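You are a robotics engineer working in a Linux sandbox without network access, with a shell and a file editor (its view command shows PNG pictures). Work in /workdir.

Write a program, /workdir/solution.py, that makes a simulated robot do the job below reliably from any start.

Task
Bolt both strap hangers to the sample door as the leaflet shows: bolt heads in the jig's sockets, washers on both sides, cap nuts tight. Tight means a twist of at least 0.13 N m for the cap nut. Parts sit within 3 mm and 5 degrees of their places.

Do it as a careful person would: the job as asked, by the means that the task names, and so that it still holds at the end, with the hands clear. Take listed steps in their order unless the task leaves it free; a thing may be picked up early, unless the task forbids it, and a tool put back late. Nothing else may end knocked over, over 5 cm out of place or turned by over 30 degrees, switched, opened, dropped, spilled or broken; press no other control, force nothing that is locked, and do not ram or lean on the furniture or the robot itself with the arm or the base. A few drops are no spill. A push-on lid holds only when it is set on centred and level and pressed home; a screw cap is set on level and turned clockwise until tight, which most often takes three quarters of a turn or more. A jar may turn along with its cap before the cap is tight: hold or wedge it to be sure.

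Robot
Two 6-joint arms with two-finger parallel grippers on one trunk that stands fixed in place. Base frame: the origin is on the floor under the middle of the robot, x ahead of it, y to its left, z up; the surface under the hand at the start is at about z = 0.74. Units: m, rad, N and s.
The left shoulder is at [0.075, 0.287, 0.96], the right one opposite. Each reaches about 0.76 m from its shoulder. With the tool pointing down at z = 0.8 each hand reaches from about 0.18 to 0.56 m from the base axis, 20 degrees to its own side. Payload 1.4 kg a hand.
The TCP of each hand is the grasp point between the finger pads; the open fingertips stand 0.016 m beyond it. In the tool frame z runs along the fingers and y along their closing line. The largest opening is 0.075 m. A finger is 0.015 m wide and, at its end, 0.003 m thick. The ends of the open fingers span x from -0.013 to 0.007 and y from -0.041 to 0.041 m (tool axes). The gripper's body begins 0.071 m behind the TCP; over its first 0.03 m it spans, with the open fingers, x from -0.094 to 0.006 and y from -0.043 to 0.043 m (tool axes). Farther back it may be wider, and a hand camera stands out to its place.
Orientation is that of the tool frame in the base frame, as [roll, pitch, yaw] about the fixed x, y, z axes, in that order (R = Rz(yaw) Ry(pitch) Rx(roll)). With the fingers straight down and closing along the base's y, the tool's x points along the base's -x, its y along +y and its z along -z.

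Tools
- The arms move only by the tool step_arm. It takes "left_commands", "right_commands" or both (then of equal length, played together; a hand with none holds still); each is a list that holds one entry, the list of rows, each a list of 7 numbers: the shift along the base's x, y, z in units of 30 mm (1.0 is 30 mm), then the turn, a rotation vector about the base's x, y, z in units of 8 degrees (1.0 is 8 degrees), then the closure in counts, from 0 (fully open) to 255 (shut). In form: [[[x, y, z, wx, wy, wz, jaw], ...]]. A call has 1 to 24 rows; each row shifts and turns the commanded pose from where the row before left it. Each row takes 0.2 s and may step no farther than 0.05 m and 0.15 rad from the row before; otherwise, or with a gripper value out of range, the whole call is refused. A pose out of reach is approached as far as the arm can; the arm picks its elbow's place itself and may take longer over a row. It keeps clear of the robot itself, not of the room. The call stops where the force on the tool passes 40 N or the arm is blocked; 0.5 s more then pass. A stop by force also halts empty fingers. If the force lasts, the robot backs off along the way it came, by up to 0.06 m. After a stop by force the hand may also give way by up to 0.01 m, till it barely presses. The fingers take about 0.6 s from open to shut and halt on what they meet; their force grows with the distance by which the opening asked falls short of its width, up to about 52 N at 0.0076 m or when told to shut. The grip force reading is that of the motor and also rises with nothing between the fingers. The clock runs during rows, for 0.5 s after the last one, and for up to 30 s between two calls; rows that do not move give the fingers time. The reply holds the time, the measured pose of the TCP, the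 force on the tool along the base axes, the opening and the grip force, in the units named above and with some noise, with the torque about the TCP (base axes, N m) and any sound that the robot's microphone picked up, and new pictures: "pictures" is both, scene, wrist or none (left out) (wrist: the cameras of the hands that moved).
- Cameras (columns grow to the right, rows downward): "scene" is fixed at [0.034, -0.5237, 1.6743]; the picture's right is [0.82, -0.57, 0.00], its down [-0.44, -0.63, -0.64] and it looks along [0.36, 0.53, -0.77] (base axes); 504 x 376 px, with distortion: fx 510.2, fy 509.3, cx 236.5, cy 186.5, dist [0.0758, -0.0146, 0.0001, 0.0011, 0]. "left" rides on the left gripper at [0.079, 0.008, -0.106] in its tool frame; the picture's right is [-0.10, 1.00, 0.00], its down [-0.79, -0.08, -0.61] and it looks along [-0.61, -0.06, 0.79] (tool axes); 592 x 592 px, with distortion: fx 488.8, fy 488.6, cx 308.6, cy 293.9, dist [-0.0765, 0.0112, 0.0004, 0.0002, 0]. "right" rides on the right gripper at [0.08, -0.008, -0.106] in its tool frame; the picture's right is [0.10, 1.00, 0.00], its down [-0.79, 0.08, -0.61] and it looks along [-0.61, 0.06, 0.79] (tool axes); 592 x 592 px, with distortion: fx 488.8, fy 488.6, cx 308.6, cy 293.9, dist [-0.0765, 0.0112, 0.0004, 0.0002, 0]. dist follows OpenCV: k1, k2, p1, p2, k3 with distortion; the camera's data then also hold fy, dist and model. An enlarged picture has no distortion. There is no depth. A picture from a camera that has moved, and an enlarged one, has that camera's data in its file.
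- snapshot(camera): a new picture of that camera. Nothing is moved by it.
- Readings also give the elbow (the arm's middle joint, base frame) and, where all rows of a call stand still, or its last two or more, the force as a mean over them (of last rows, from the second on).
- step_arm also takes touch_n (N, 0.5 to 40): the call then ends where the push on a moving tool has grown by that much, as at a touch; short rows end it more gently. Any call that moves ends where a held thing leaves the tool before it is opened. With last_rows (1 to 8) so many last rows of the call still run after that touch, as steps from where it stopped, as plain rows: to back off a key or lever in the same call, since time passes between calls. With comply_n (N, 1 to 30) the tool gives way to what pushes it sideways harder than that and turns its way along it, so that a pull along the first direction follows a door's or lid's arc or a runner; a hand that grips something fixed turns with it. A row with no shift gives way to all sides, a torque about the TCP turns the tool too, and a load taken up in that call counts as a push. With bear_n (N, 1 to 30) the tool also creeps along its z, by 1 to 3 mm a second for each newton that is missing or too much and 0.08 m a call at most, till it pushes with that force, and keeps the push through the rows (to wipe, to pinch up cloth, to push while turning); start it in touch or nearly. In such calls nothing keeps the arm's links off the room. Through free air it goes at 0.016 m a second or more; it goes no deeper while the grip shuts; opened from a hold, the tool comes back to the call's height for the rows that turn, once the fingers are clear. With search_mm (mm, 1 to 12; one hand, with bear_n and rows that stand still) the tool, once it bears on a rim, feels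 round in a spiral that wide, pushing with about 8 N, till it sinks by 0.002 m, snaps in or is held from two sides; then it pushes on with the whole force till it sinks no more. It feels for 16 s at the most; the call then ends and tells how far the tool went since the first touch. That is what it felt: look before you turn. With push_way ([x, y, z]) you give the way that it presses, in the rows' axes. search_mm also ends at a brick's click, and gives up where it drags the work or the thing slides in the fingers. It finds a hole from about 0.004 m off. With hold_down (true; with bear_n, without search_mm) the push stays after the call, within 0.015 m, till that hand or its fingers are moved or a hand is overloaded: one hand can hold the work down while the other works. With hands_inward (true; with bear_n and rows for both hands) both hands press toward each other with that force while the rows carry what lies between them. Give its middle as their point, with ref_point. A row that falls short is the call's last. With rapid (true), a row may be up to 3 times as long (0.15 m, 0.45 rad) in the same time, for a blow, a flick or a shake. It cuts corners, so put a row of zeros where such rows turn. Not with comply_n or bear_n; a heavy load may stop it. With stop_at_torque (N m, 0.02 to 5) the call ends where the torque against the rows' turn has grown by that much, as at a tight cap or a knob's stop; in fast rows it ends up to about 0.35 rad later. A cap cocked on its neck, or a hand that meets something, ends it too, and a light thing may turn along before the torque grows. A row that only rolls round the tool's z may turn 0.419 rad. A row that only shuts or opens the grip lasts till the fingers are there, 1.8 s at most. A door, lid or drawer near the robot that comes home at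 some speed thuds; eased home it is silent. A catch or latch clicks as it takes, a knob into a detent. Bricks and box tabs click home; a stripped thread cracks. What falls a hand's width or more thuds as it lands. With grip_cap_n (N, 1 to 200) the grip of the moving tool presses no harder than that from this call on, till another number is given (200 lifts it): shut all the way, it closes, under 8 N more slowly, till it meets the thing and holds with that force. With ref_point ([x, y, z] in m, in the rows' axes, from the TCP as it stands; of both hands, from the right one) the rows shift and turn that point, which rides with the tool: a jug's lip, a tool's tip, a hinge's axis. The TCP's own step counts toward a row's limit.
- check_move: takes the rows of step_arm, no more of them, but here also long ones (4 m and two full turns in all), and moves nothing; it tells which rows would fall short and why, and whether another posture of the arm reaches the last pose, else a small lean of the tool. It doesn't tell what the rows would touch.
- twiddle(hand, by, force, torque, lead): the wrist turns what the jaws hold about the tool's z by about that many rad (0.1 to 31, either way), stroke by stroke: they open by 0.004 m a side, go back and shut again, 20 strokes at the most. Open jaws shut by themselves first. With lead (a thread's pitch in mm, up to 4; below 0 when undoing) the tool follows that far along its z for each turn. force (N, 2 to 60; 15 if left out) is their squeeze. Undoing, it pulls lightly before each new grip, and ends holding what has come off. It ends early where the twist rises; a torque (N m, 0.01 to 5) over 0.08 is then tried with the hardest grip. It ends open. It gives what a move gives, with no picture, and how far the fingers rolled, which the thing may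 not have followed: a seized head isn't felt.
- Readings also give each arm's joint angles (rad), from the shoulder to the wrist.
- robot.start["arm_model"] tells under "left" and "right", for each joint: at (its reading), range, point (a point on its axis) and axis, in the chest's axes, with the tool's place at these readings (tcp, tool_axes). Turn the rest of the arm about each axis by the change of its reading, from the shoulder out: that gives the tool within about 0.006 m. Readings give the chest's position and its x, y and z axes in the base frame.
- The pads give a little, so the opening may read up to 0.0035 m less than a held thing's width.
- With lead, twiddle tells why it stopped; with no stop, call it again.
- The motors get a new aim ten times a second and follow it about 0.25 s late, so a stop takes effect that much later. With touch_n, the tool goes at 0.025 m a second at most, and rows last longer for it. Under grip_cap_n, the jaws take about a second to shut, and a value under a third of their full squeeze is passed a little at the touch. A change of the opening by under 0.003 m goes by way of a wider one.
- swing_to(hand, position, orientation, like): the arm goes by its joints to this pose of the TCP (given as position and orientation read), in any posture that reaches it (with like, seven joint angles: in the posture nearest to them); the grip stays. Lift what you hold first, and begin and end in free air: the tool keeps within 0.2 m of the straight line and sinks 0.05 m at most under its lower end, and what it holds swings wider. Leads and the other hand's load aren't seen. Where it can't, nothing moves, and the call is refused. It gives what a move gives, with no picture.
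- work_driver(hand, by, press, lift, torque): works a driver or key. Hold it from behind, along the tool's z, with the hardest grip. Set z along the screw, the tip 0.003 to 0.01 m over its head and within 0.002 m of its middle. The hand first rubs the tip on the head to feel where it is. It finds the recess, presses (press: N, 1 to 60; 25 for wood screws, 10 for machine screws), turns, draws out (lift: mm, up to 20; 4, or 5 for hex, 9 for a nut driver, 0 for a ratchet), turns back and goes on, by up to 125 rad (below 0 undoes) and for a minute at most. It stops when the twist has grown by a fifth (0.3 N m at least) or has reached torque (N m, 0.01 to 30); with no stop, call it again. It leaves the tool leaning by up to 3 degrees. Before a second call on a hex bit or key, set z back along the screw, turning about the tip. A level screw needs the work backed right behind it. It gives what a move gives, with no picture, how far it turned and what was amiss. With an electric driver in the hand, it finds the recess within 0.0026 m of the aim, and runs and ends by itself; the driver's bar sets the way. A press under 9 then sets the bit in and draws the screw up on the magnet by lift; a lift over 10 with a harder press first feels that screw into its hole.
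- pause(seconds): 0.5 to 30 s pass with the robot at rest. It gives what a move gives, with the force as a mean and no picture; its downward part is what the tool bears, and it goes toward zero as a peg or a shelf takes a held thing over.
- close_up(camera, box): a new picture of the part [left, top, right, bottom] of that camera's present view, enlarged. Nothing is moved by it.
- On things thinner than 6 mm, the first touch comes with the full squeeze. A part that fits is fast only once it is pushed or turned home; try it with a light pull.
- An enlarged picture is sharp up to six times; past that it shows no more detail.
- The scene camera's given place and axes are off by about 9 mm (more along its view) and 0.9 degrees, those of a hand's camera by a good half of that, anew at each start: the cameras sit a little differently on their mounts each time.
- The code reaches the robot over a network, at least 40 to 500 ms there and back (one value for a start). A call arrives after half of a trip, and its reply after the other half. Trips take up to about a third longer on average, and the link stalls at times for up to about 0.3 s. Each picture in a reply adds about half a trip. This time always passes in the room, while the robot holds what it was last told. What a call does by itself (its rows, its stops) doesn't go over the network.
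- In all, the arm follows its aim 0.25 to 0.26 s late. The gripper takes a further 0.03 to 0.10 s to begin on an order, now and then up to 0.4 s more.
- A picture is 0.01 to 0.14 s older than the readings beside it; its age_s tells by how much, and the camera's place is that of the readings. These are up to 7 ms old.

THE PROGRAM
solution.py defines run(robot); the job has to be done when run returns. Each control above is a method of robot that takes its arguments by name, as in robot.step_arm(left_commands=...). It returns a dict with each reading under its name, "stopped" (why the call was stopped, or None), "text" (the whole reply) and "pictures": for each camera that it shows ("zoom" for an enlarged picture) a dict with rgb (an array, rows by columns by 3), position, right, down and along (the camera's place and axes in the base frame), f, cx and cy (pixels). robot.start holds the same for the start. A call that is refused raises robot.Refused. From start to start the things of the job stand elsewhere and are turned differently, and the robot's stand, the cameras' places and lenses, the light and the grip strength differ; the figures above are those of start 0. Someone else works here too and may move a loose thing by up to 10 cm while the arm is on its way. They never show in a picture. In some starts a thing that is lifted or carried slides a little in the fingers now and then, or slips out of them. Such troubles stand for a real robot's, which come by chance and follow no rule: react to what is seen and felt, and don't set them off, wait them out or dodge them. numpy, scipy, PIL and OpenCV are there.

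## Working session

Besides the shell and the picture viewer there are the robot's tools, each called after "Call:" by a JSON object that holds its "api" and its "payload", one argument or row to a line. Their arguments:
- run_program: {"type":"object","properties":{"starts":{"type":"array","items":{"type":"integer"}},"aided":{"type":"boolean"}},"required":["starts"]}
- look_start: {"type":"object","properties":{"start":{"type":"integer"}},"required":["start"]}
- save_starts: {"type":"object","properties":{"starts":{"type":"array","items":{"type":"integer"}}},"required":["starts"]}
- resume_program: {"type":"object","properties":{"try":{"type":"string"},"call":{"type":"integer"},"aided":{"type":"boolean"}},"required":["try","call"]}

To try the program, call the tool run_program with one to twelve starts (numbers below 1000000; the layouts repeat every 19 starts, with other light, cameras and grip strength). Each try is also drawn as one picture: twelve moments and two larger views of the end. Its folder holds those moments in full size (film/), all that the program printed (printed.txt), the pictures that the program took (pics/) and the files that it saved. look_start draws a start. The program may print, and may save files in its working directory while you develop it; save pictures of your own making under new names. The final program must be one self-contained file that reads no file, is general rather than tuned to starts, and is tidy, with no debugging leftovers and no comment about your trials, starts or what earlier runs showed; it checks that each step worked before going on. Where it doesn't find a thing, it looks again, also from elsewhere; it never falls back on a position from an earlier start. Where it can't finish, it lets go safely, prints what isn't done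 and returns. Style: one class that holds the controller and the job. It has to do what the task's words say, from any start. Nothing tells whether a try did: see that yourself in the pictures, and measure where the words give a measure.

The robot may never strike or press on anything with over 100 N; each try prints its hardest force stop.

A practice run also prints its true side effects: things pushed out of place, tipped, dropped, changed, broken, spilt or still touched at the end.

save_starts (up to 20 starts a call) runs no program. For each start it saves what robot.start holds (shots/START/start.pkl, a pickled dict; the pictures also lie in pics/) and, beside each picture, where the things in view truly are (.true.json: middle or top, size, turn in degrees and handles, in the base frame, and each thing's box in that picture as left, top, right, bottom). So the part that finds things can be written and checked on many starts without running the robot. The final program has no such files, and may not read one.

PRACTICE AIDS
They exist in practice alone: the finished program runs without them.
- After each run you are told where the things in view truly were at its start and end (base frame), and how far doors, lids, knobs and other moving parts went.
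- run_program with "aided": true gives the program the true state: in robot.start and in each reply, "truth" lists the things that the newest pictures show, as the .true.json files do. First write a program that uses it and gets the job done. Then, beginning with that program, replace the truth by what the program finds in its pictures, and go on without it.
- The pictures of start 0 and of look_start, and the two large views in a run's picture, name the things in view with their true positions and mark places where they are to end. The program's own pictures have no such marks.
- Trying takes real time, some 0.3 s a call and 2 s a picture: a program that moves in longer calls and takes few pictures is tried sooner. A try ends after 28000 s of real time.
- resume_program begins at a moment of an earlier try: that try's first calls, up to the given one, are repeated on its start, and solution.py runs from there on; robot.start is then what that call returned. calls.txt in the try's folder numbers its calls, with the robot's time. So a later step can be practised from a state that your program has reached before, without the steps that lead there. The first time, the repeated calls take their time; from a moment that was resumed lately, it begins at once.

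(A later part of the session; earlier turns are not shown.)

```bash
cd /workdir && ls && wc -l src/*.py && cat build.sh && cat src/a_geo.py
```

```text
build.sh
dev
pics
runs
shots
solution.py
src
start0
tmp
  395 src/a_geo.py
  180 src/b_model.py
  423 src/c_control.py
  413 src/d_job.py
  149 src/dev.py
   36 src/scenario.py
 1596 total
#!/bin/bash
# build.sh [final]
cd /workdir
python - "$1" <<'P'
import sys,re
parts=[open('src/'+n).read().strip('\n') for n in ('a_geo.py','b_model.py','c_control.py','d_job.py')]
s=parts[0]+'\n\n\n'+parts[1]+'\n\n\n'+parts[2]+'\n\n'+parts[3]+'\n'
if sys.argv[1]=='final':
    s=''.join(l for l in s.splitlines(True) if '# DEV' not in l)
else:
    s+='\n\n'+open('src/dev.py').read()
    open('dev/job.py','w').write(s)
open('solution.py','w').write(s)
compile(s,'solution.py','exec'); print(len(s.splitlines()),'lines')
P
"""Bolts two strap hangers to the sample door in the order of the leaflet.

The arms are soft and their readings are off, so the program keeps one running estimate of the
arms' errors and of where each thing is, and corrects it by matching the things' edges in every
picture. Parts are lined up by short pulses of the wrist and lowered by the shoulder alone.
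"""
from functools import partial
from types import SimpleNamespace as Record

import cv2
import numpy as np
from scipy.spatial import ConvexHull
from scipy.spatial.transform import Rotation

MM = 0.001
MRAD = 0.001
DEG = np.pi / 180
UP = np.array([0.0, 0.0, 1.0])


# ---------------------------------------------------------------- poses

def turn(vector):
    """Rotation matrix of a rotation vector."""
    return cv2.Rodrigues(np.array(vector, float))[0]


def turn_vector(matrix):
    return Rotation.from_matrix(matrix[:3, :3]).as_rotvec()


def pose(place=(0, 0, 0), rotation=(0, 0, 0)):
    """4x4 pose from a place and a rotation vector or matrix."""
    out = np.eye(4)
    out[:3, :3] = rotation if np.ndim(rotation) == 2 else turn(rotation)
    out[:3, 3] = place
    return out


def flat(x=0.0, y=0.0, z=0.0, yaw=0.0):
    """A level pose."""
    return pose((x, y, z), (0, 0, yaw))


def inverse(T):
    return pose(-T[:3, :3].T @ T[:3, 3], T[:3, :3].T)


def apply(T, points):
    return np.asarray(points, float) @ T[:3, :3].T + T[:3, 3]


def shifted(T, by):
    return pose(T[:3, 3] + by, T[:3, :3])


def raised(T, by):
    return shifted(T, by * UP)


def difference(goal, T):
    """The shift and the turn, in the outer frame's axes, that bring T to the goal."""
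    return np.r_[goal[:3, 3] - T[:3, 3], turn_vector(goal[:3, :3] @ T[:3, :3].T)]


def advanced(T, by):
    return pose(T[:3, 3] + by[:3], turn(by[3:]) @ T[:3, :3])


def yaw_of(T):
    return np.arctan2(T[1, 0] - T[0, 1], T[0, 0] + T[1, 1])


def tilt_of(T):
    return np.arccos(np.clip(T[2, 2], -1, 1))


def wrap(angle, period=2 * np.pi):
    return (angle + period / 2) % period - period / 2


def norm(vectors):
    return np.linalg.norm(vectors, axis=-1)


def twist_map(T):
    """Takes a small motion (shift, turn) in the frame T to the frame that T is given in."""
    x, y, z = T[:3, 3]
    out = np.zeros((6, 6))
    out[:3, :3] = out[3:, 3:] = T[:3, :3]
    out[:3, 3:] = np.array([[0, -z, y], [z, 0, -x], [-y, x, 0]]) @ T[:3, :3]
    return out


def eased(rows):
    """Shares of a way, one for each row, that start and end softly."""
    return (1 - np.cos(np.linspace(0, np.pi, rows + 1)[1:])) / 2


def spread(across, up, tilt, yaw):
    """Six sizes for a pose, from millimetres and degrees."""
    return np.array([across * MM, across * MM, up * MM, tilt * DEG, tilt * DEG, yaw * DEG])


# ---------------------------------------------------------------- shapes

def solid(corners, colour=None, holes=(), outlined=True):
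    """A convex piece of a thing, given by its corners in millimetres, less its convex holes."""
    corners = np.asarray(corners, float) * MM
    hull = ConvexHull(corners)
    edges = []
    for i, others in enumerate(hull.neighbors):
        for k, j in enumerate(others):
            first, second = hull.equations[i, :3], hull.equations[j, :3]
            if j > i and first @ second < 0.9999:
                a, b = corners[np.delete(hull.simplices[i], k)]
                cuts = np.linspace(a, b, int(norm(b - a) / (8 * MM)) * outlined + 2)
                edges += [(p, q, first, second) for p, q in zip(cuts, cuts[1:])]
    edges = np.array(edges)
    middle = (corners.min(0) + corners.max(0)) / 2
    return Record(corners=corners, colour=colour, holes=holes, outlined=outlined, middle=middle,
                  radius=norm(corners - middle).max(), edges=edges,
                  planes=np.unique(hull.equations.round(7), axis=0),
                  sharp=(edges[:, 2] * edges[:, 3]).sum(1) < 0.75)


def box(xs, ys, zs, *args, **options):
    return solid([(x, y, z) for x in xs for y in ys for z in zs], *args, **options)


def lathe(profile, *args, at=(0, 0), sides=28, **options):
    """An upright round piece from (radius, height) pairs."""
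    angles = np.arange(sides) * 2 * np.pi / sides
    grow = 1 + (np.pi / sides) ** 2 / 3
    return solid([(at[0] + grow * r * np.cos(a), at[1] + grow * r * np.sin(a), z)
                  for r, z in profile for a in angles], *args, **options)


def hexagon(profile, *args, at=(0, 0), faces=(), **options):
    """An upright six-sided piece from (width across flats, height) pairs; two flats face along y."""
    corners = [(w / 3 ** 0.5, a, z) for w, z in profile for a in range(0, 360, 60)]
    corners += [(r, a, z) for r, z in faces for a in range(0, 360, 15)]
    return solid([(at[0] + r * np.cos(a * DEG), at[1] + r * np.sin(a * DEG), z) for r, a, z in corners],
                 *args, **options)


def visible_edges(piece, eye):
    """The two ends of each edge that shows from the eye unless something hides it."""
    facing = np.einsum("eij,ej->ei", piece.edges[:, 2:], eye - piece.edges[:, 0]) > 0
    shown = (facing[:, 0] != facing[:, 1]) | (facing[:, 0] & piece.sharp)
    return np.concatenate([piece.edges[shown, :2]] + [h.edges[h.sharp, :2] for h in piece.holes])


def span(piece, eye, rays, grown=0.0):
    """Where each ray enters and leaves a convex piece, and through which planes."""
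    slope = rays @ piece.planes[:, :3].T + 1e-12
    reach = (grown - piece.planes[:, :3] @ eye - piece.planes[:, 3]) / slope
    enter, leave = np.where(slope < 0, reach, -np.inf), np.where(slope > 0, reach, np.inf)
    return enter.max(1), leave.min(1), enter.argmax(1), leave.argmin(1)


def hit(piece, eye, rays):
    """Depth and surface normal where each ray meets a piece."""
    depth, leave, plane, _ = span(piece, eye, rays)
    normal = piece.planes[plane, :3]
    for hole in piece.holes:
        begin, end, _, wall = span(hole, eye, rays, 1e-5)
        inside = (begin <= depth) & (depth < end)
        depth = np.where(inside, end, depth)
        normal[inside] = -hole.planes[wall[inside], :3]
    return np.where((depth < leave) & (depth > 0), depth, np.inf), normal


def cast(scene, rays):
    """Depth, expected colour and body along each ray; a body has solids and a pose in the camera."""
    depth, owner = np.full(len(rays), np.inf), np.full(len(rays), -1)
    colour = np.full((len(rays), 3), 100.0)
    units = rays / norm(rays)[:, None]
    for index, body in enumerate(scene):
        eye = inverse(body.pose)[:3, 3]
        for piece in body.solids:
            middle = apply(body.pose, piece.middle)
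            miss = middle @ middle - np.maximum(units @ middle, 0) ** 2
            near = np.flatnonzero(miss < piece.radius ** 2)
            if len(near):
                reach, normal = hit(piece, eye, rays[near] @ body.pose[:3, :3])
                front = reach < depth[near]
                near, light = near[front], 0.42 + 0.58 * np.maximum(normal[front] @ body.up, 0)
                depth[near], owner[near] = reach[front], index
                colour[near] = np.maximum(np.outer(light, piece.colour), 22)
    return depth, colour, owner


# ---------------------------------------------------------------- pictures

def read_picture(data):
    """A picture without distortion, with its pinhole model and the camera's pose as read."""
    focal = np.array([data["f"], data.get("fy", data["f"])], float)
    centre = np.array([data["cx"], data["cy"]], float) - 0.5
    rgb = np.ascontiguousarray(data["rgb"]).astype(np.float32)
    if data.get("dist") is not None:
        K = np.diag([*focal, 1.0])
        K[:2, 2] = centre
        maps = cv2.initUndistortRectifyMap(K, np.asarray(data["dist"], float), None, K,
                                           rgb.shape[1::-1], cv2.CV_32FC1)
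        rgb = np.maximum(cv2.remap(rgb, *maps, cv2.INTER_CUBIC, borderMode=cv2.BORDER_REPLICATE), 0)
    u, _, v = np.linalg.svd(np.array([data["right"], data["down"], data["along"]], float).T)
    return Record(rgb=rgb, focal=focal, centre=centre, size=np.array(rgb.shape[1::-1]),
                  read=pose(data["position"], u @ v))


def project(picture, points):
    points = np.asarray(points, float)
    return points[..., :2] / np.maximum(points[..., 2:], 1e-3) * picture.focal + picture.centre


def rays_through(picture, pixels):
    return np.c_[(pixels - picture.centre) / picture.focal, np.ones(len(pixels))]


def in_frame(picture, pixels, margin=4):
    return ((pixels > margin) & (pixels < picture.size - 1 - margin)).all(-1)


def sample(image, pixels):
    """The image's values at a 2D array of pixel positions."""
    return cv2.remap(image, np.asarray(pixels, np.float32), None, cv2.INTER_LINEAR,
                     borderMode=cv2.BORDER_REPLICATE)


def contrast(first, second):
    return 2 * (second - first) / (first + second + 12)


def warmth(colour):
    return np.log((colour[..., 0] + 12) / (colour[..., 2] + 12))


def subset(record, chosen):
    return Record(**{name: value[chosen] for name, value in vars(record).items()})


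def edge_points(picture, piece, T, spacing=5.0, most=200):
    """Evenly spaced points on a piece's edges, in the camera's frame, and the edges' directions."""
    ends = apply(T, visible_edges(piece, inverse(T)[:3, 3]))
    pixels = project(picture, ends)
    shown = (ends[..., 2] > 0.03).all(1) & in_frame(picture, pixels).any(1)
    ends, run = ends[shown], pixels[shown, 1] - pixels[shown, 0]
    length = norm(run) + 1e-9
    total = np.cumsum(length)
    step = max(spacing, length.sum() / most)
    marks = np.arange(step / 2, length.sum() - 1e-6, step)
    edge = np.searchsorted(total, marks)
    rest = ((total[edge] - marks) / length[edge])[:, None]
    return ends[edge, 0] * rest + ends[edge, 1] * (1 - rest), run[edge] / length[edge, None]


def outline(picture, scene):
    """Points on the edges that a picture should show, with the step in colour across each."""
    points, along, owner = [np.zeros((0, 3))], [np.zeros((0, 2))], [np.zeros(0, int)]
    for index, body in enumerate(scene):
        for piece in body.solids:
            if body.outlined and piece.outlined:
                found, way = edge_points(picture, piece, body.pose)
                points.append(found)
                along.append(way)
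                owner.append(np.full(len(found), index))
    points, along, owner = map(np.concatenate, (points, along, owner))
    pixels, across = project(picture, points), along[:, ::-1] * (-1, 1)
    scale = picture.focal[0] * MM / points[:, 2]
    aside = across * np.maximum(1.8, 0.3 * scale)[:, None]
    depth, colour, met = cast(scene, rays_through(picture, np.r_[pixels, pixels - aside, pixels + aside]))
    depth, colour, met = depth.reshape(3, -1), colour.reshape(3, -1, 3), met.reshape(3, -1)
    step = contrast(colour[1], colour[2])
    by_robot = np.array([body.of_robot for body in scene] + [False])[met[1:]].any(0)
    murky = by_robot & (colour[1:].max((0, 2)) < 65)
    x, y = (points[:, :2] / points[:, 2:]).T
    near, zero = 1 / points[:, 2], np.zeros(len(points))
    motion = np.stack([np.stack([near, zero, -x * near, -x * y, 1 + x * x, -y], 1) * picture.focal[0],
                       np.stack([zero, near, -y * near, -1 - y * y, x * y, x], 1) * picture.focal[1]], 1)
    marks = Record(points=points, pixels=pixels, along=along, across=across, owner=owner, step=step,
                   warming=np.trunc(np.clip((warmth(colour[2]) - warmth(colour[1])) / 0.2, -1, 1)),
                   scale=scale, motion=motion)
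    return subset(marks, (depth[0] > points[:, 2] - 0.4 * MM) & (norm(step) > 0.45) & ~murky
                  & in_frame(picture, pixels))


def edge_candidates(picture, marks, reach, count=4):
    """Offsets and strengths of the best matching edges on each mark's normal.

    Black parts may shine as brightly as the wood beside them, so the step in warmth counts too.
    """
    offsets = np.arange(-reach - 3, reach + 4)
    line = marks.pixels[:, None] + marks.across[:, None] * offsets[:, None]
    profile = sum(sample(picture.rgb, line + marks.along[:, None] * k) for k in range(-2, 3)) / 5
    before = (profile[:, :-4] + 2 * profile[:, 1:-3]) / 3
    after = (2 * profile[:, 3:-1] + profile[:, 4:]) / 3
    by_step = np.einsum("nkc,nc->nk", contrast(before, after), marks.step / (0.6 * norm(marks.step)[:, None] ** 2))
    warming = (warmth(after[:, 2:]) - warmth(before[:, :-2])) * marks.warming[:, None]
    strength = np.maximum(by_step[:, 1:-1], 0) + np.clip(6 * (warming - 0.05), 0, 0.55)
    slope = norm(after - before)
    left, middle, right = slope[:, :-2], slope[:, 1:-1], slope[:, 2:]
    strength = np.where((middle >= left) & (middle > right) & (strength > 0.2), strength, 0)
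    place = offsets[3:-3] + 0.5 * (right - left) / np.maximum(2 * middle - left - right, 1e-3)
    best = np.argsort(-strength, axis=1)[:, :count]
    return np.take_along_axis(place, best, 1), np.minimum(np.take_along_axis(strength, best, 1), 1)


def rough_match(picture, marks, covariance, slack):
    """The likely motion, of about slack pixels at most, that lays the marks best on edges."""
    random = np.random.default_rng(0)
    marks = subset(marks, random.permutation(len(marks.pixels))[:140])
    effect = np.einsum("nai,naj->ij", marks.motion, marks.motion) / len(marks.pixels)
    covariance = np.linalg.solve(np.eye(6) + covariance @ effect / slack ** 2, covariance)
    modes = np.sqrt(np.abs(np.linalg.eigvals(covariance @ effect)))
    if modes.max() < 2.5:
        return np.zeros(6)
    expected = marks.step / norm(marks.step)[:, None] ** 2 + np.outer(marks.warming, (1.2, 0, -1.2))
    weights = [(marks.across[:, k, None] * expected).astype(np.float32) for k in (0, 1)]
    levels = [np.log(picture.rgb + 6)]
    while len(levels) < 3 and modes.max() > 2 ** (len(levels) + 1):
        levels.append(cv2.pyrDown(levels[-1]))

    def draw(matrix, count):
        return random.multivariate_normal(np.zeros(6), (matrix + matrix.T) / 2, count,
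                                          method="eigh", check_valid="ignore")

    tries = draw(1.5 * covariance, int(min(4000, 60 * np.prod(1 + modes / 2 ** len(levels)))))
    for level in reversed(range(len(levels))):
        smooth = cv2.GaussianBlur(levels[level], (0, 0), 2)
        slopes = [cv2.Sobel(smooth, -1, 1 - k, k, scale=5 / 8) for k in (0, 1)]
        local = np.linalg.solve(np.eye(6) + covariance @ effect / (1.2 * 2 ** level) ** 2, covariance) / 2
        for _ in range(3):
            moves = (tries @ marks.motion.reshape(-1, 6).T).reshape(len(tries), -1, 2)
            pixels = ((marks.pixels + moves) / 2 ** level).astype(np.float32)
            answer = sum(np.einsum("knc,nc->kn", sample(s, pixels), w) for s, w in zip(slopes, weights))
            best = tries[np.argsort(-np.clip(answer, -0.1, 0.5).mean(1))[:16]]
            tries = np.r_[best, best[random.integers(0, 16, 250)] + draw(local, 250)]
    return best[0]


def fine_match(marks, offsets, strengths, covariance, present, widths):
    """Fits the bodies' motions to the candidate edges, ever less willing to heed distant ones.

    Gives the pull on the motions, the information about them and each mark's weight.
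    """
    rows = np.arange(len(offsets))
    effect = np.zeros((len(rows), len(present) // 6, 6))
    effect[rows, marks.owner] = np.einsum("na,nai->ni", marks.across, marks.motion)
    effect = effect.reshape(len(rows), -1)
    offsets, motion = offsets + (effect @ present)[:, None], present
    for width in widths:
        width = np.hypot(width, 0.08 * marks.scale)
        fits = strengths ** 2 * np.exp(-0.5 * ((offsets - (effect @ motion)[:, None]) / width[:, None]) ** 2)
        weights = fits.max(1) / (fits.max(1) + 0.1)
        weighted = effect.T * weights / width ** 2
        information = weighted @ effect
        pull = np.linalg.solve(np.eye(len(present)) + information @ covariance,
                               weighted @ offsets[rows, fits.argmax(1)])
        motion = covariance @ pull
    return pull, information, weights


def match_limits(picture, points):
    """Covariance of the error that blur, light and an inexact model leave in a body's match."""
    middle = points.mean(0)
    distance, size = norm(middle), np.sqrt(points.var(0).sum()) + MM
    blur = 0.25 * distance / picture.focal[0] + 0.03 * MM
    facing = twist_map(pose(middle, np.cross(UP, middle) / distance))
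    vague = blur / size * (0.5 + 20 * MM / size)
    spreads = np.r_[[2 * blur + 0.002 * size] * 2, distance * (vague + 0.001), [2 * vague + 0.001] * 3]
    return facing * spreads ** 2 @ facing.T


def relief(rgb, valid, width):
    """Brightness and warmth of colour, each less its local mean."""
    logs = np.log(rgb + 6)
    mask = valid.astype(np.float32)[..., None]
    features = np.dstack([logs.mean(2), 1.5 * (logs[..., 0] - logs[..., 2])]).astype(np.float32) * mask
    weight = cv2.GaussianBlur(mask, (0, 0), width)[..., None] + 1e-6
    return (features - cv2.GaussianBlur(features, (0, 0), width) / weight) * mask


def likeness(image, valid, pattern):
    """How well the pattern fits when it is centred on each pixel of the image."""
    def slide(values, kernel):
        return cv2.filter2D(values.astype(np.float32), -1, kernel, borderType=cv2.BORDER_CONSTANT)

    energy = (pattern ** 2).sum(2)
    area = cv2.dilate((energy > 0.01).astype(np.float32), np.ones((5, 5)))
    product = sum(slide(image[..., k], pattern[..., k]) for k in (0, 1))
    shown = np.maximum(slide(valid, energy), 0.6 * energy.sum())
    return product / np.sqrt(shown * (np.abs(slide((image ** 2).sum(2), area)) + 0.1 * energy.sum()))
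```

```bash
cd /workdir && cat src/b_model.py
```

```text
# ---------------------------------------------------------------- the things, in millimetres

BLACK, BRASS, GREY = (26, 24, 26), (135, 98, 20), (112, 112, 116)
WOOD, DARK_WOOD, BENCH = (180, 146, 105), (58, 47, 42), (135, 115, 90)
GRIPPER, SHADE, STRAP = (45, 40, 36), (28, 26, 24), (48, 47, 50)
TABLE_Z = 0.74
SOCKETS = [(30, -100), (-30, -100), (30, 100), (-30, 100)]
COLUMNS = (72, 24, -24, -72)
PEGS = [(x, y) for x in (25, -30) for y in COLUMNS]
HANDLE_POSTS = [(-68, 0), (68, 0)]
AXLE = (110.3, 0)
DOME = [(8.1, 12.3)] + [(8.1 * np.cos(a), 12.6 + 7.7 * np.sin(a)) for a in np.arange(0, 90, 16) * DEG]

SHAPES = {
    "table": [box((-2000, 2000), (-2000, 2000), (-50, 0), BENCH, outlined=False)],
    "jig": [box((-144.8, 134.8), (-134.8, 134.8), (0, 10.9), GREY),
            box((-134.9, -115.3), (-119.9, 119.9), (12, 16), WOOD),
            *[box((92.5, 127.9), (y - 17.8, y + 17.8), (12, 22), WOOD) for y in (-100, 100)],
            *[lathe([(12.4, 12), (12.4, 22.9)], BRASS, at=at,
                    holes=[hexagon([(15.1, 21.85), (17.2, 22.9)], at=at),
                           hexagon([(15.1, 17.9), (15.1, 21.85)], at=at)]) for at in SOCKETS]],
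    "board": [box((-110, 110), (-95, 95), (0, 12), WOOD,
                  holes=[lathe([(9, 8), (9, 12)], at=(85, y)) for y in COLUMNS]),
              *[lathe([(13.5, 12), (8, 21)], SHADE, at=at, sides=12, outlined=False) for at in PEGS],
              *[lathe([(3.5, 21), (3.5, 24)], WOOD, at=at, sides=12, outlined=False) for at in PEGS]],
    "bolt": [hexagon([(14.3, 0.9), (14.3, 4.9)], BLACK, faces=[(7.14, 0), (7.14, 5.8)]),
             lathe([(4.62, 5.8), (4.45, 42.5), (2.45, 43.55), (0.3, 44)], BLACK)],
    "washer": [lathe([(12.44, 0), (12.44, 2.5)], BLACK, holes=[lathe([(5.26, 0), (5.26, 2.5)])])],
    "nut": [hexagon([(17.47, 0.95), (17.47, 11.2)], BLACK, faces=[(8.7, 0), (8.7, 12.3)]),
            lathe(DOME, BLACK, sides=20)],
    "door": [box((-100, 100), (-130, 130), (0, 27.5), DARK_WOOD,
                 holes=[box((-50, 50), (-70, 70), (17.5, 27.5)),
                        *[lathe([(5.66, 0), (5.66, 27.5)], at=(x + 45, y)) for x, y in SOCKETS]]),
             box((-79.5, 79.5), (-6.1, 6.1), (47.8, 59.5), (40, 40, 40)),
             *[lathe([(5.8, 27.5), (5.8, 47.8)], BLACK, at=at) for at in HANDLE_POSTS]],
    "hanger": [box((-50, 126), (-16.1, 16.1), (0, 4.35), STRAP,
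                   holes=[lathe([(5.55, 0), (5.55, 4.35)], at=(x, 0)) for x in (-30, 30)]),
               lathe([(27.9, -22), (27.9, -18.5)], BLACK, at=AXLE, sides=40),
               lathe([(21, -18.5), (21, -8.5)], BLACK, at=AXLE, outlined=False),
               lathe([(27.9, -8.5), (27.9, -5.5)], STRAP, at=AXLE, sides=40),
               hexagon([(13.4, 4.35), (13.4, 10.6)], STRAP, at=AXLE)],
    "shadow": [box((-50, 126), (-17, 17), (0, 0.1), SHADE, outlined=False)],
}
FACE_HEIGHTS = {"jig": 12, "board": 20, "door": 27.5, "hanger": 22, "bolt": 4, "washer": 2, "nut": 10}
# The heavy things' weights and centres.
LOADS = {"door": (6.5, np.array([0, 0, 18]) * MM), "hanger": (5.2, np.array([82, 0, -7]) * MM)}
NO_LOAD = (0.0, np.zeros(3))
# A hanger stands level on its wheel, or tips over onto its end.
ON_WHEEL = flat(z=22 * MM)
ON_END = pose((-50 * MM, 0, 0), (0, -9.4 * DEG, 0)) @ flat(50 * MM)
RESTS = {"hanger": [ON_WHEEL, ON_END]}


def bodies(view, placed, outlined=0):
    """Things at poses as a camera has them, the first ones outlined, and the hangers' shadows."""
    def body(solids, T, **marks):
        return Record(solids=solids, pose=view @ T, up=T[2, :3], **marks)

    return ([body(thing.solids, T, outlined=index < outlined, of_robot=thing.kind in ("finger", "hand"))
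             for index, (thing, T) in enumerate(placed)]
            + [body(SHAPES["shadow"], flat(*T[:2, 3], TABLE_Z, yaw_of(T)), outlined=False, of_robot=False)
               for thing, T in placed if thing.kind == "hanger"])


# ---------------------------------------------------------------- the arms

def finger(side):
    """A finger in the tool's frame with its pad at y = 0, from (z, farthest x, thickness) cuts."""
    cuts = [(16, -5.5, 2.7), (-12, -26.4, 7.7), (-35, -48, 21), (-58, -94, 32)]
    return [solid([(x, y, z) for z, far, thick in pair for x in (7, far) for y in (0, side * thick)],
                  GRIPPER, outlined=pair[0] == cuts[0]) for pair in zip(cuts, cuts[1:])]


HAND = [box((-94, 9), (-70, 70), (-100, -60), GRIPPER, outlined=False),
        box((-90, -10), (-36, 36), (-200, -100), GRIPPER, outlined=False)]
FINGERTIP = np.array([7, 0, 16]) * MM
TOOL_DOWN = np.diag([-1.0, 1.0, -1.0])

AXES = np.eye(3)[[2, 1, 1, 1, 0, 2]]
LINKS = np.array([(20, 0, 0), (0, 0, 264), (-60, 0, 245), (0, 0, 74), (0, 0, 0), (44, 0, 166.3)]) * MM
LINK_WEIGHTS = np.array([0, 13.7, 9.8, 4.4, 3.4, 6.4])
LINK_CENTRES = np.array([(0, 0, 0), (0, 0, 130), (-50, 0, 120), (0, 0, 60), (0, 0, 10), (10, 0, 70)]) * MM
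LOWEST = np.array([-2.4, -1.45, 0.40, -1.50, -1.50, -2.02])
HIGHEST = np.array([2.4, 2.0, 2.95, 1.50, 1.50, 2.02])
STIFFNESS = np.array([80.0, 80.0, 80.0, 10.0, 10.0, 10.0])

# How far a joint's aim has to lead it before it moves: alone, and for each N m that it carries.
LEAD = np.array([8, 6, 7, 11, 12, 12]) * MRAD
LEAD_PER_LOAD = np.array([0, 1.7, 1.7, 14, 14, 14]) * MRAD
DROOP_PER_LOAD = np.array([0, 0.2, 0.4, 3, 3, 3]) * MRAD
# A pulse of one row moves a joint by PULSE_GAIN times what it has beyond its lead and PULSE_START.
PULSE_START = np.array([7, 15, 8, 2.5, 5.5, 3.5]) * MRAD
PULSE_GAIN = np.array([0.44, 0.7, 0.75, 0.43, 0.42, 0.4])
PULSE_SCATTER = np.array([1.5, 2.2, 3.5, 1.0, 0.8, 1.0]) * MRAD
BACKLASH = np.array([2.3, 0, 0, 0, 1.1, 1.0]) * MRAD

# The errors of an arm's readings that are estimated, with their first values and spreads.
OFFSET, PLAY, SAG, BASE, WRIST, DRIFT = (slice(6 * k, 6 * k + 6) for k in range(6))
USUAL_SAG = np.array([0, 1, 0.5, 9, 12, 0]) * MRAD
ERROR_SPREADS = np.r_[np.array([12, 12, 15, 45, 45, 45]) * MRAD,
                      np.array([1.6, 0.4, 0.4, 0.7, 1.2, 1.2]) * MRAD,
                      np.array([0.01, 0.6, 1, 4, 8, 3]) * MRAD,
                      spread(5, 4, 0.6, 0.2), spread(1.5, 1.5, 0.2, 0.1), spread(0.3, 0.3, 0.12, 0.12)]


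def chain(base, joints):
    """The tool's pose and each joint's frame."""
    frames, T = [], base
    for axis, angle, link in zip(AXES, joints, LINKS):
        T = T @ pose(rotation=axis * angle)
        frames.append(T)
        T = shifted(T, T[:3, :3] @ link)
    return T, np.array(frames)


def jacobian(frames, point):
    """Shift of a point that rides on the tool, and the tool's turn, for a turn of each joint."""
    axes = np.einsum("jab,jb->ja", frames[:, :3, :3], AXES)
    return np.c_[np.cross(axes, point - frames[:, :3, 3]), axes].T


def gravity_torques(base, joints, load):
    """What the arm's own weight and a load in its hand put on each joint."""
    tool, frames = chain(base, joints)
    centres = np.einsum("jab,jb->ja", frames[:, :3, :3], LINK_CENTRES) + frames[:, :3, 3]
    weights = np.cumsum(LINK_WEIGHTS[::-1])[::-1]
    middles = np.cumsum((centres * LINK_WEIGHTS[:, None])[::-1], 0)[::-1] / weights[:, None]
    return -jacobian(frames, middles)[2] * weights - jacobian(frames, apply(tool, load[1]))[2] * load[0]


def joint_step(tool, frames, goal):
    """The turn of the joints that brings the tool nearer to a goal."""
    weights = np.array([1, 1, 1, 0.25, 0.25, 0.25])
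    effect = jacobian(frames, tool[:3, 3]) * weights[:, None]
    step = np.linalg.solve(effect.T @ effect + 1e-5 * np.eye(6), effect.T @ (weights * difference(goal, tool)))
    return step / max(1, np.abs(step).max() / 0.3)


def refined(base, joints, read, turn_noise):
    """Joint angles, which read coarsely, improved by a reading of the tool's pose."""
    tool, frames = chain(base, joints)
    weights = 0.7 * MRAD / np.repeat([0.25 * MM, turn_noise], 3)
    effect = jacobian(frames, tool[:3, 3]) * weights[:, None]
    return joints + np.linalg.solve(effect.T @ effect + np.eye(6), effect.T @ (weights * difference(read, tool)))


def cheapest_turns(effect, miss):
    """The turns of as few joints as pay, each turn being uncertain, that take out a miss."""
    best, least = np.zeros(6), np.inf
    for choice in range(1, 64):
        used = np.flatnonzero(choice >> np.arange(6) & 1)
        part = effect[:, used]
        power = (part ** 2).sum(0)
        turns = np.linalg.solve(part.T @ part + np.diag(0.02 * power), part.T @ miss)
        cost = ((miss - part @ turns) ** 2).sum() + power @ (PULSE_SCATTER[used] ** 2 + 0.02 * turns ** 2)
        if cost < least:
            best, least = np.zeros(6), cost
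            best[used] = turns
    return best


def grip_pose(point, yaw, lean):
    """The tool, leaning out along yaw, with the lowest corner of its pads just short of a point."""
    rotation = turn((0, 0, yaw)) @ turn((0, -lean, 0)) @ TOOL_DOWN
    corner = np.asarray(point) - 2 * MM * np.array([np.cos(yaw), np.sin(yaw), 0])
    return pose(corner - rotation @ FINGERTIP, rotation)




# ---------------------------------------------------------------- the plan

TRAVEL_Z = 0.87
PITCH = 1.59 * MM
# For each kind of thing: its width in the jaws, and the height of the pads' lowest corner on it.
GRIP_WIDTHS = {"bolt": 8.9 * MM, "washer": 24.9 * MM, "nut": 17.5 * MM, "door": 12.2 * MM, "hanger": 32.2 * MM}
GRIP_POINTS = {"bolt": (0, 0, 27), "washer": (0, 0, -2.5), "nut": (0, 0, 4), "door": (0, 0, 42), "hanger": (45, 0, -2.5)}
# Heights in the jig.
SOCKET_FLOOR, SOCKET_RIM, HEAD_TOP, BOLT_TIP = 17.9 * MM, 22.9 * MM, 23.6 * MM, 61.9 * MM
DOOR_SEAT, DOOR_TOP, STRAP_TOP, WASHER_TOP = 16.2 * MM, 44.2 * MM, 48.6 * MM, 51.1 * MM
```

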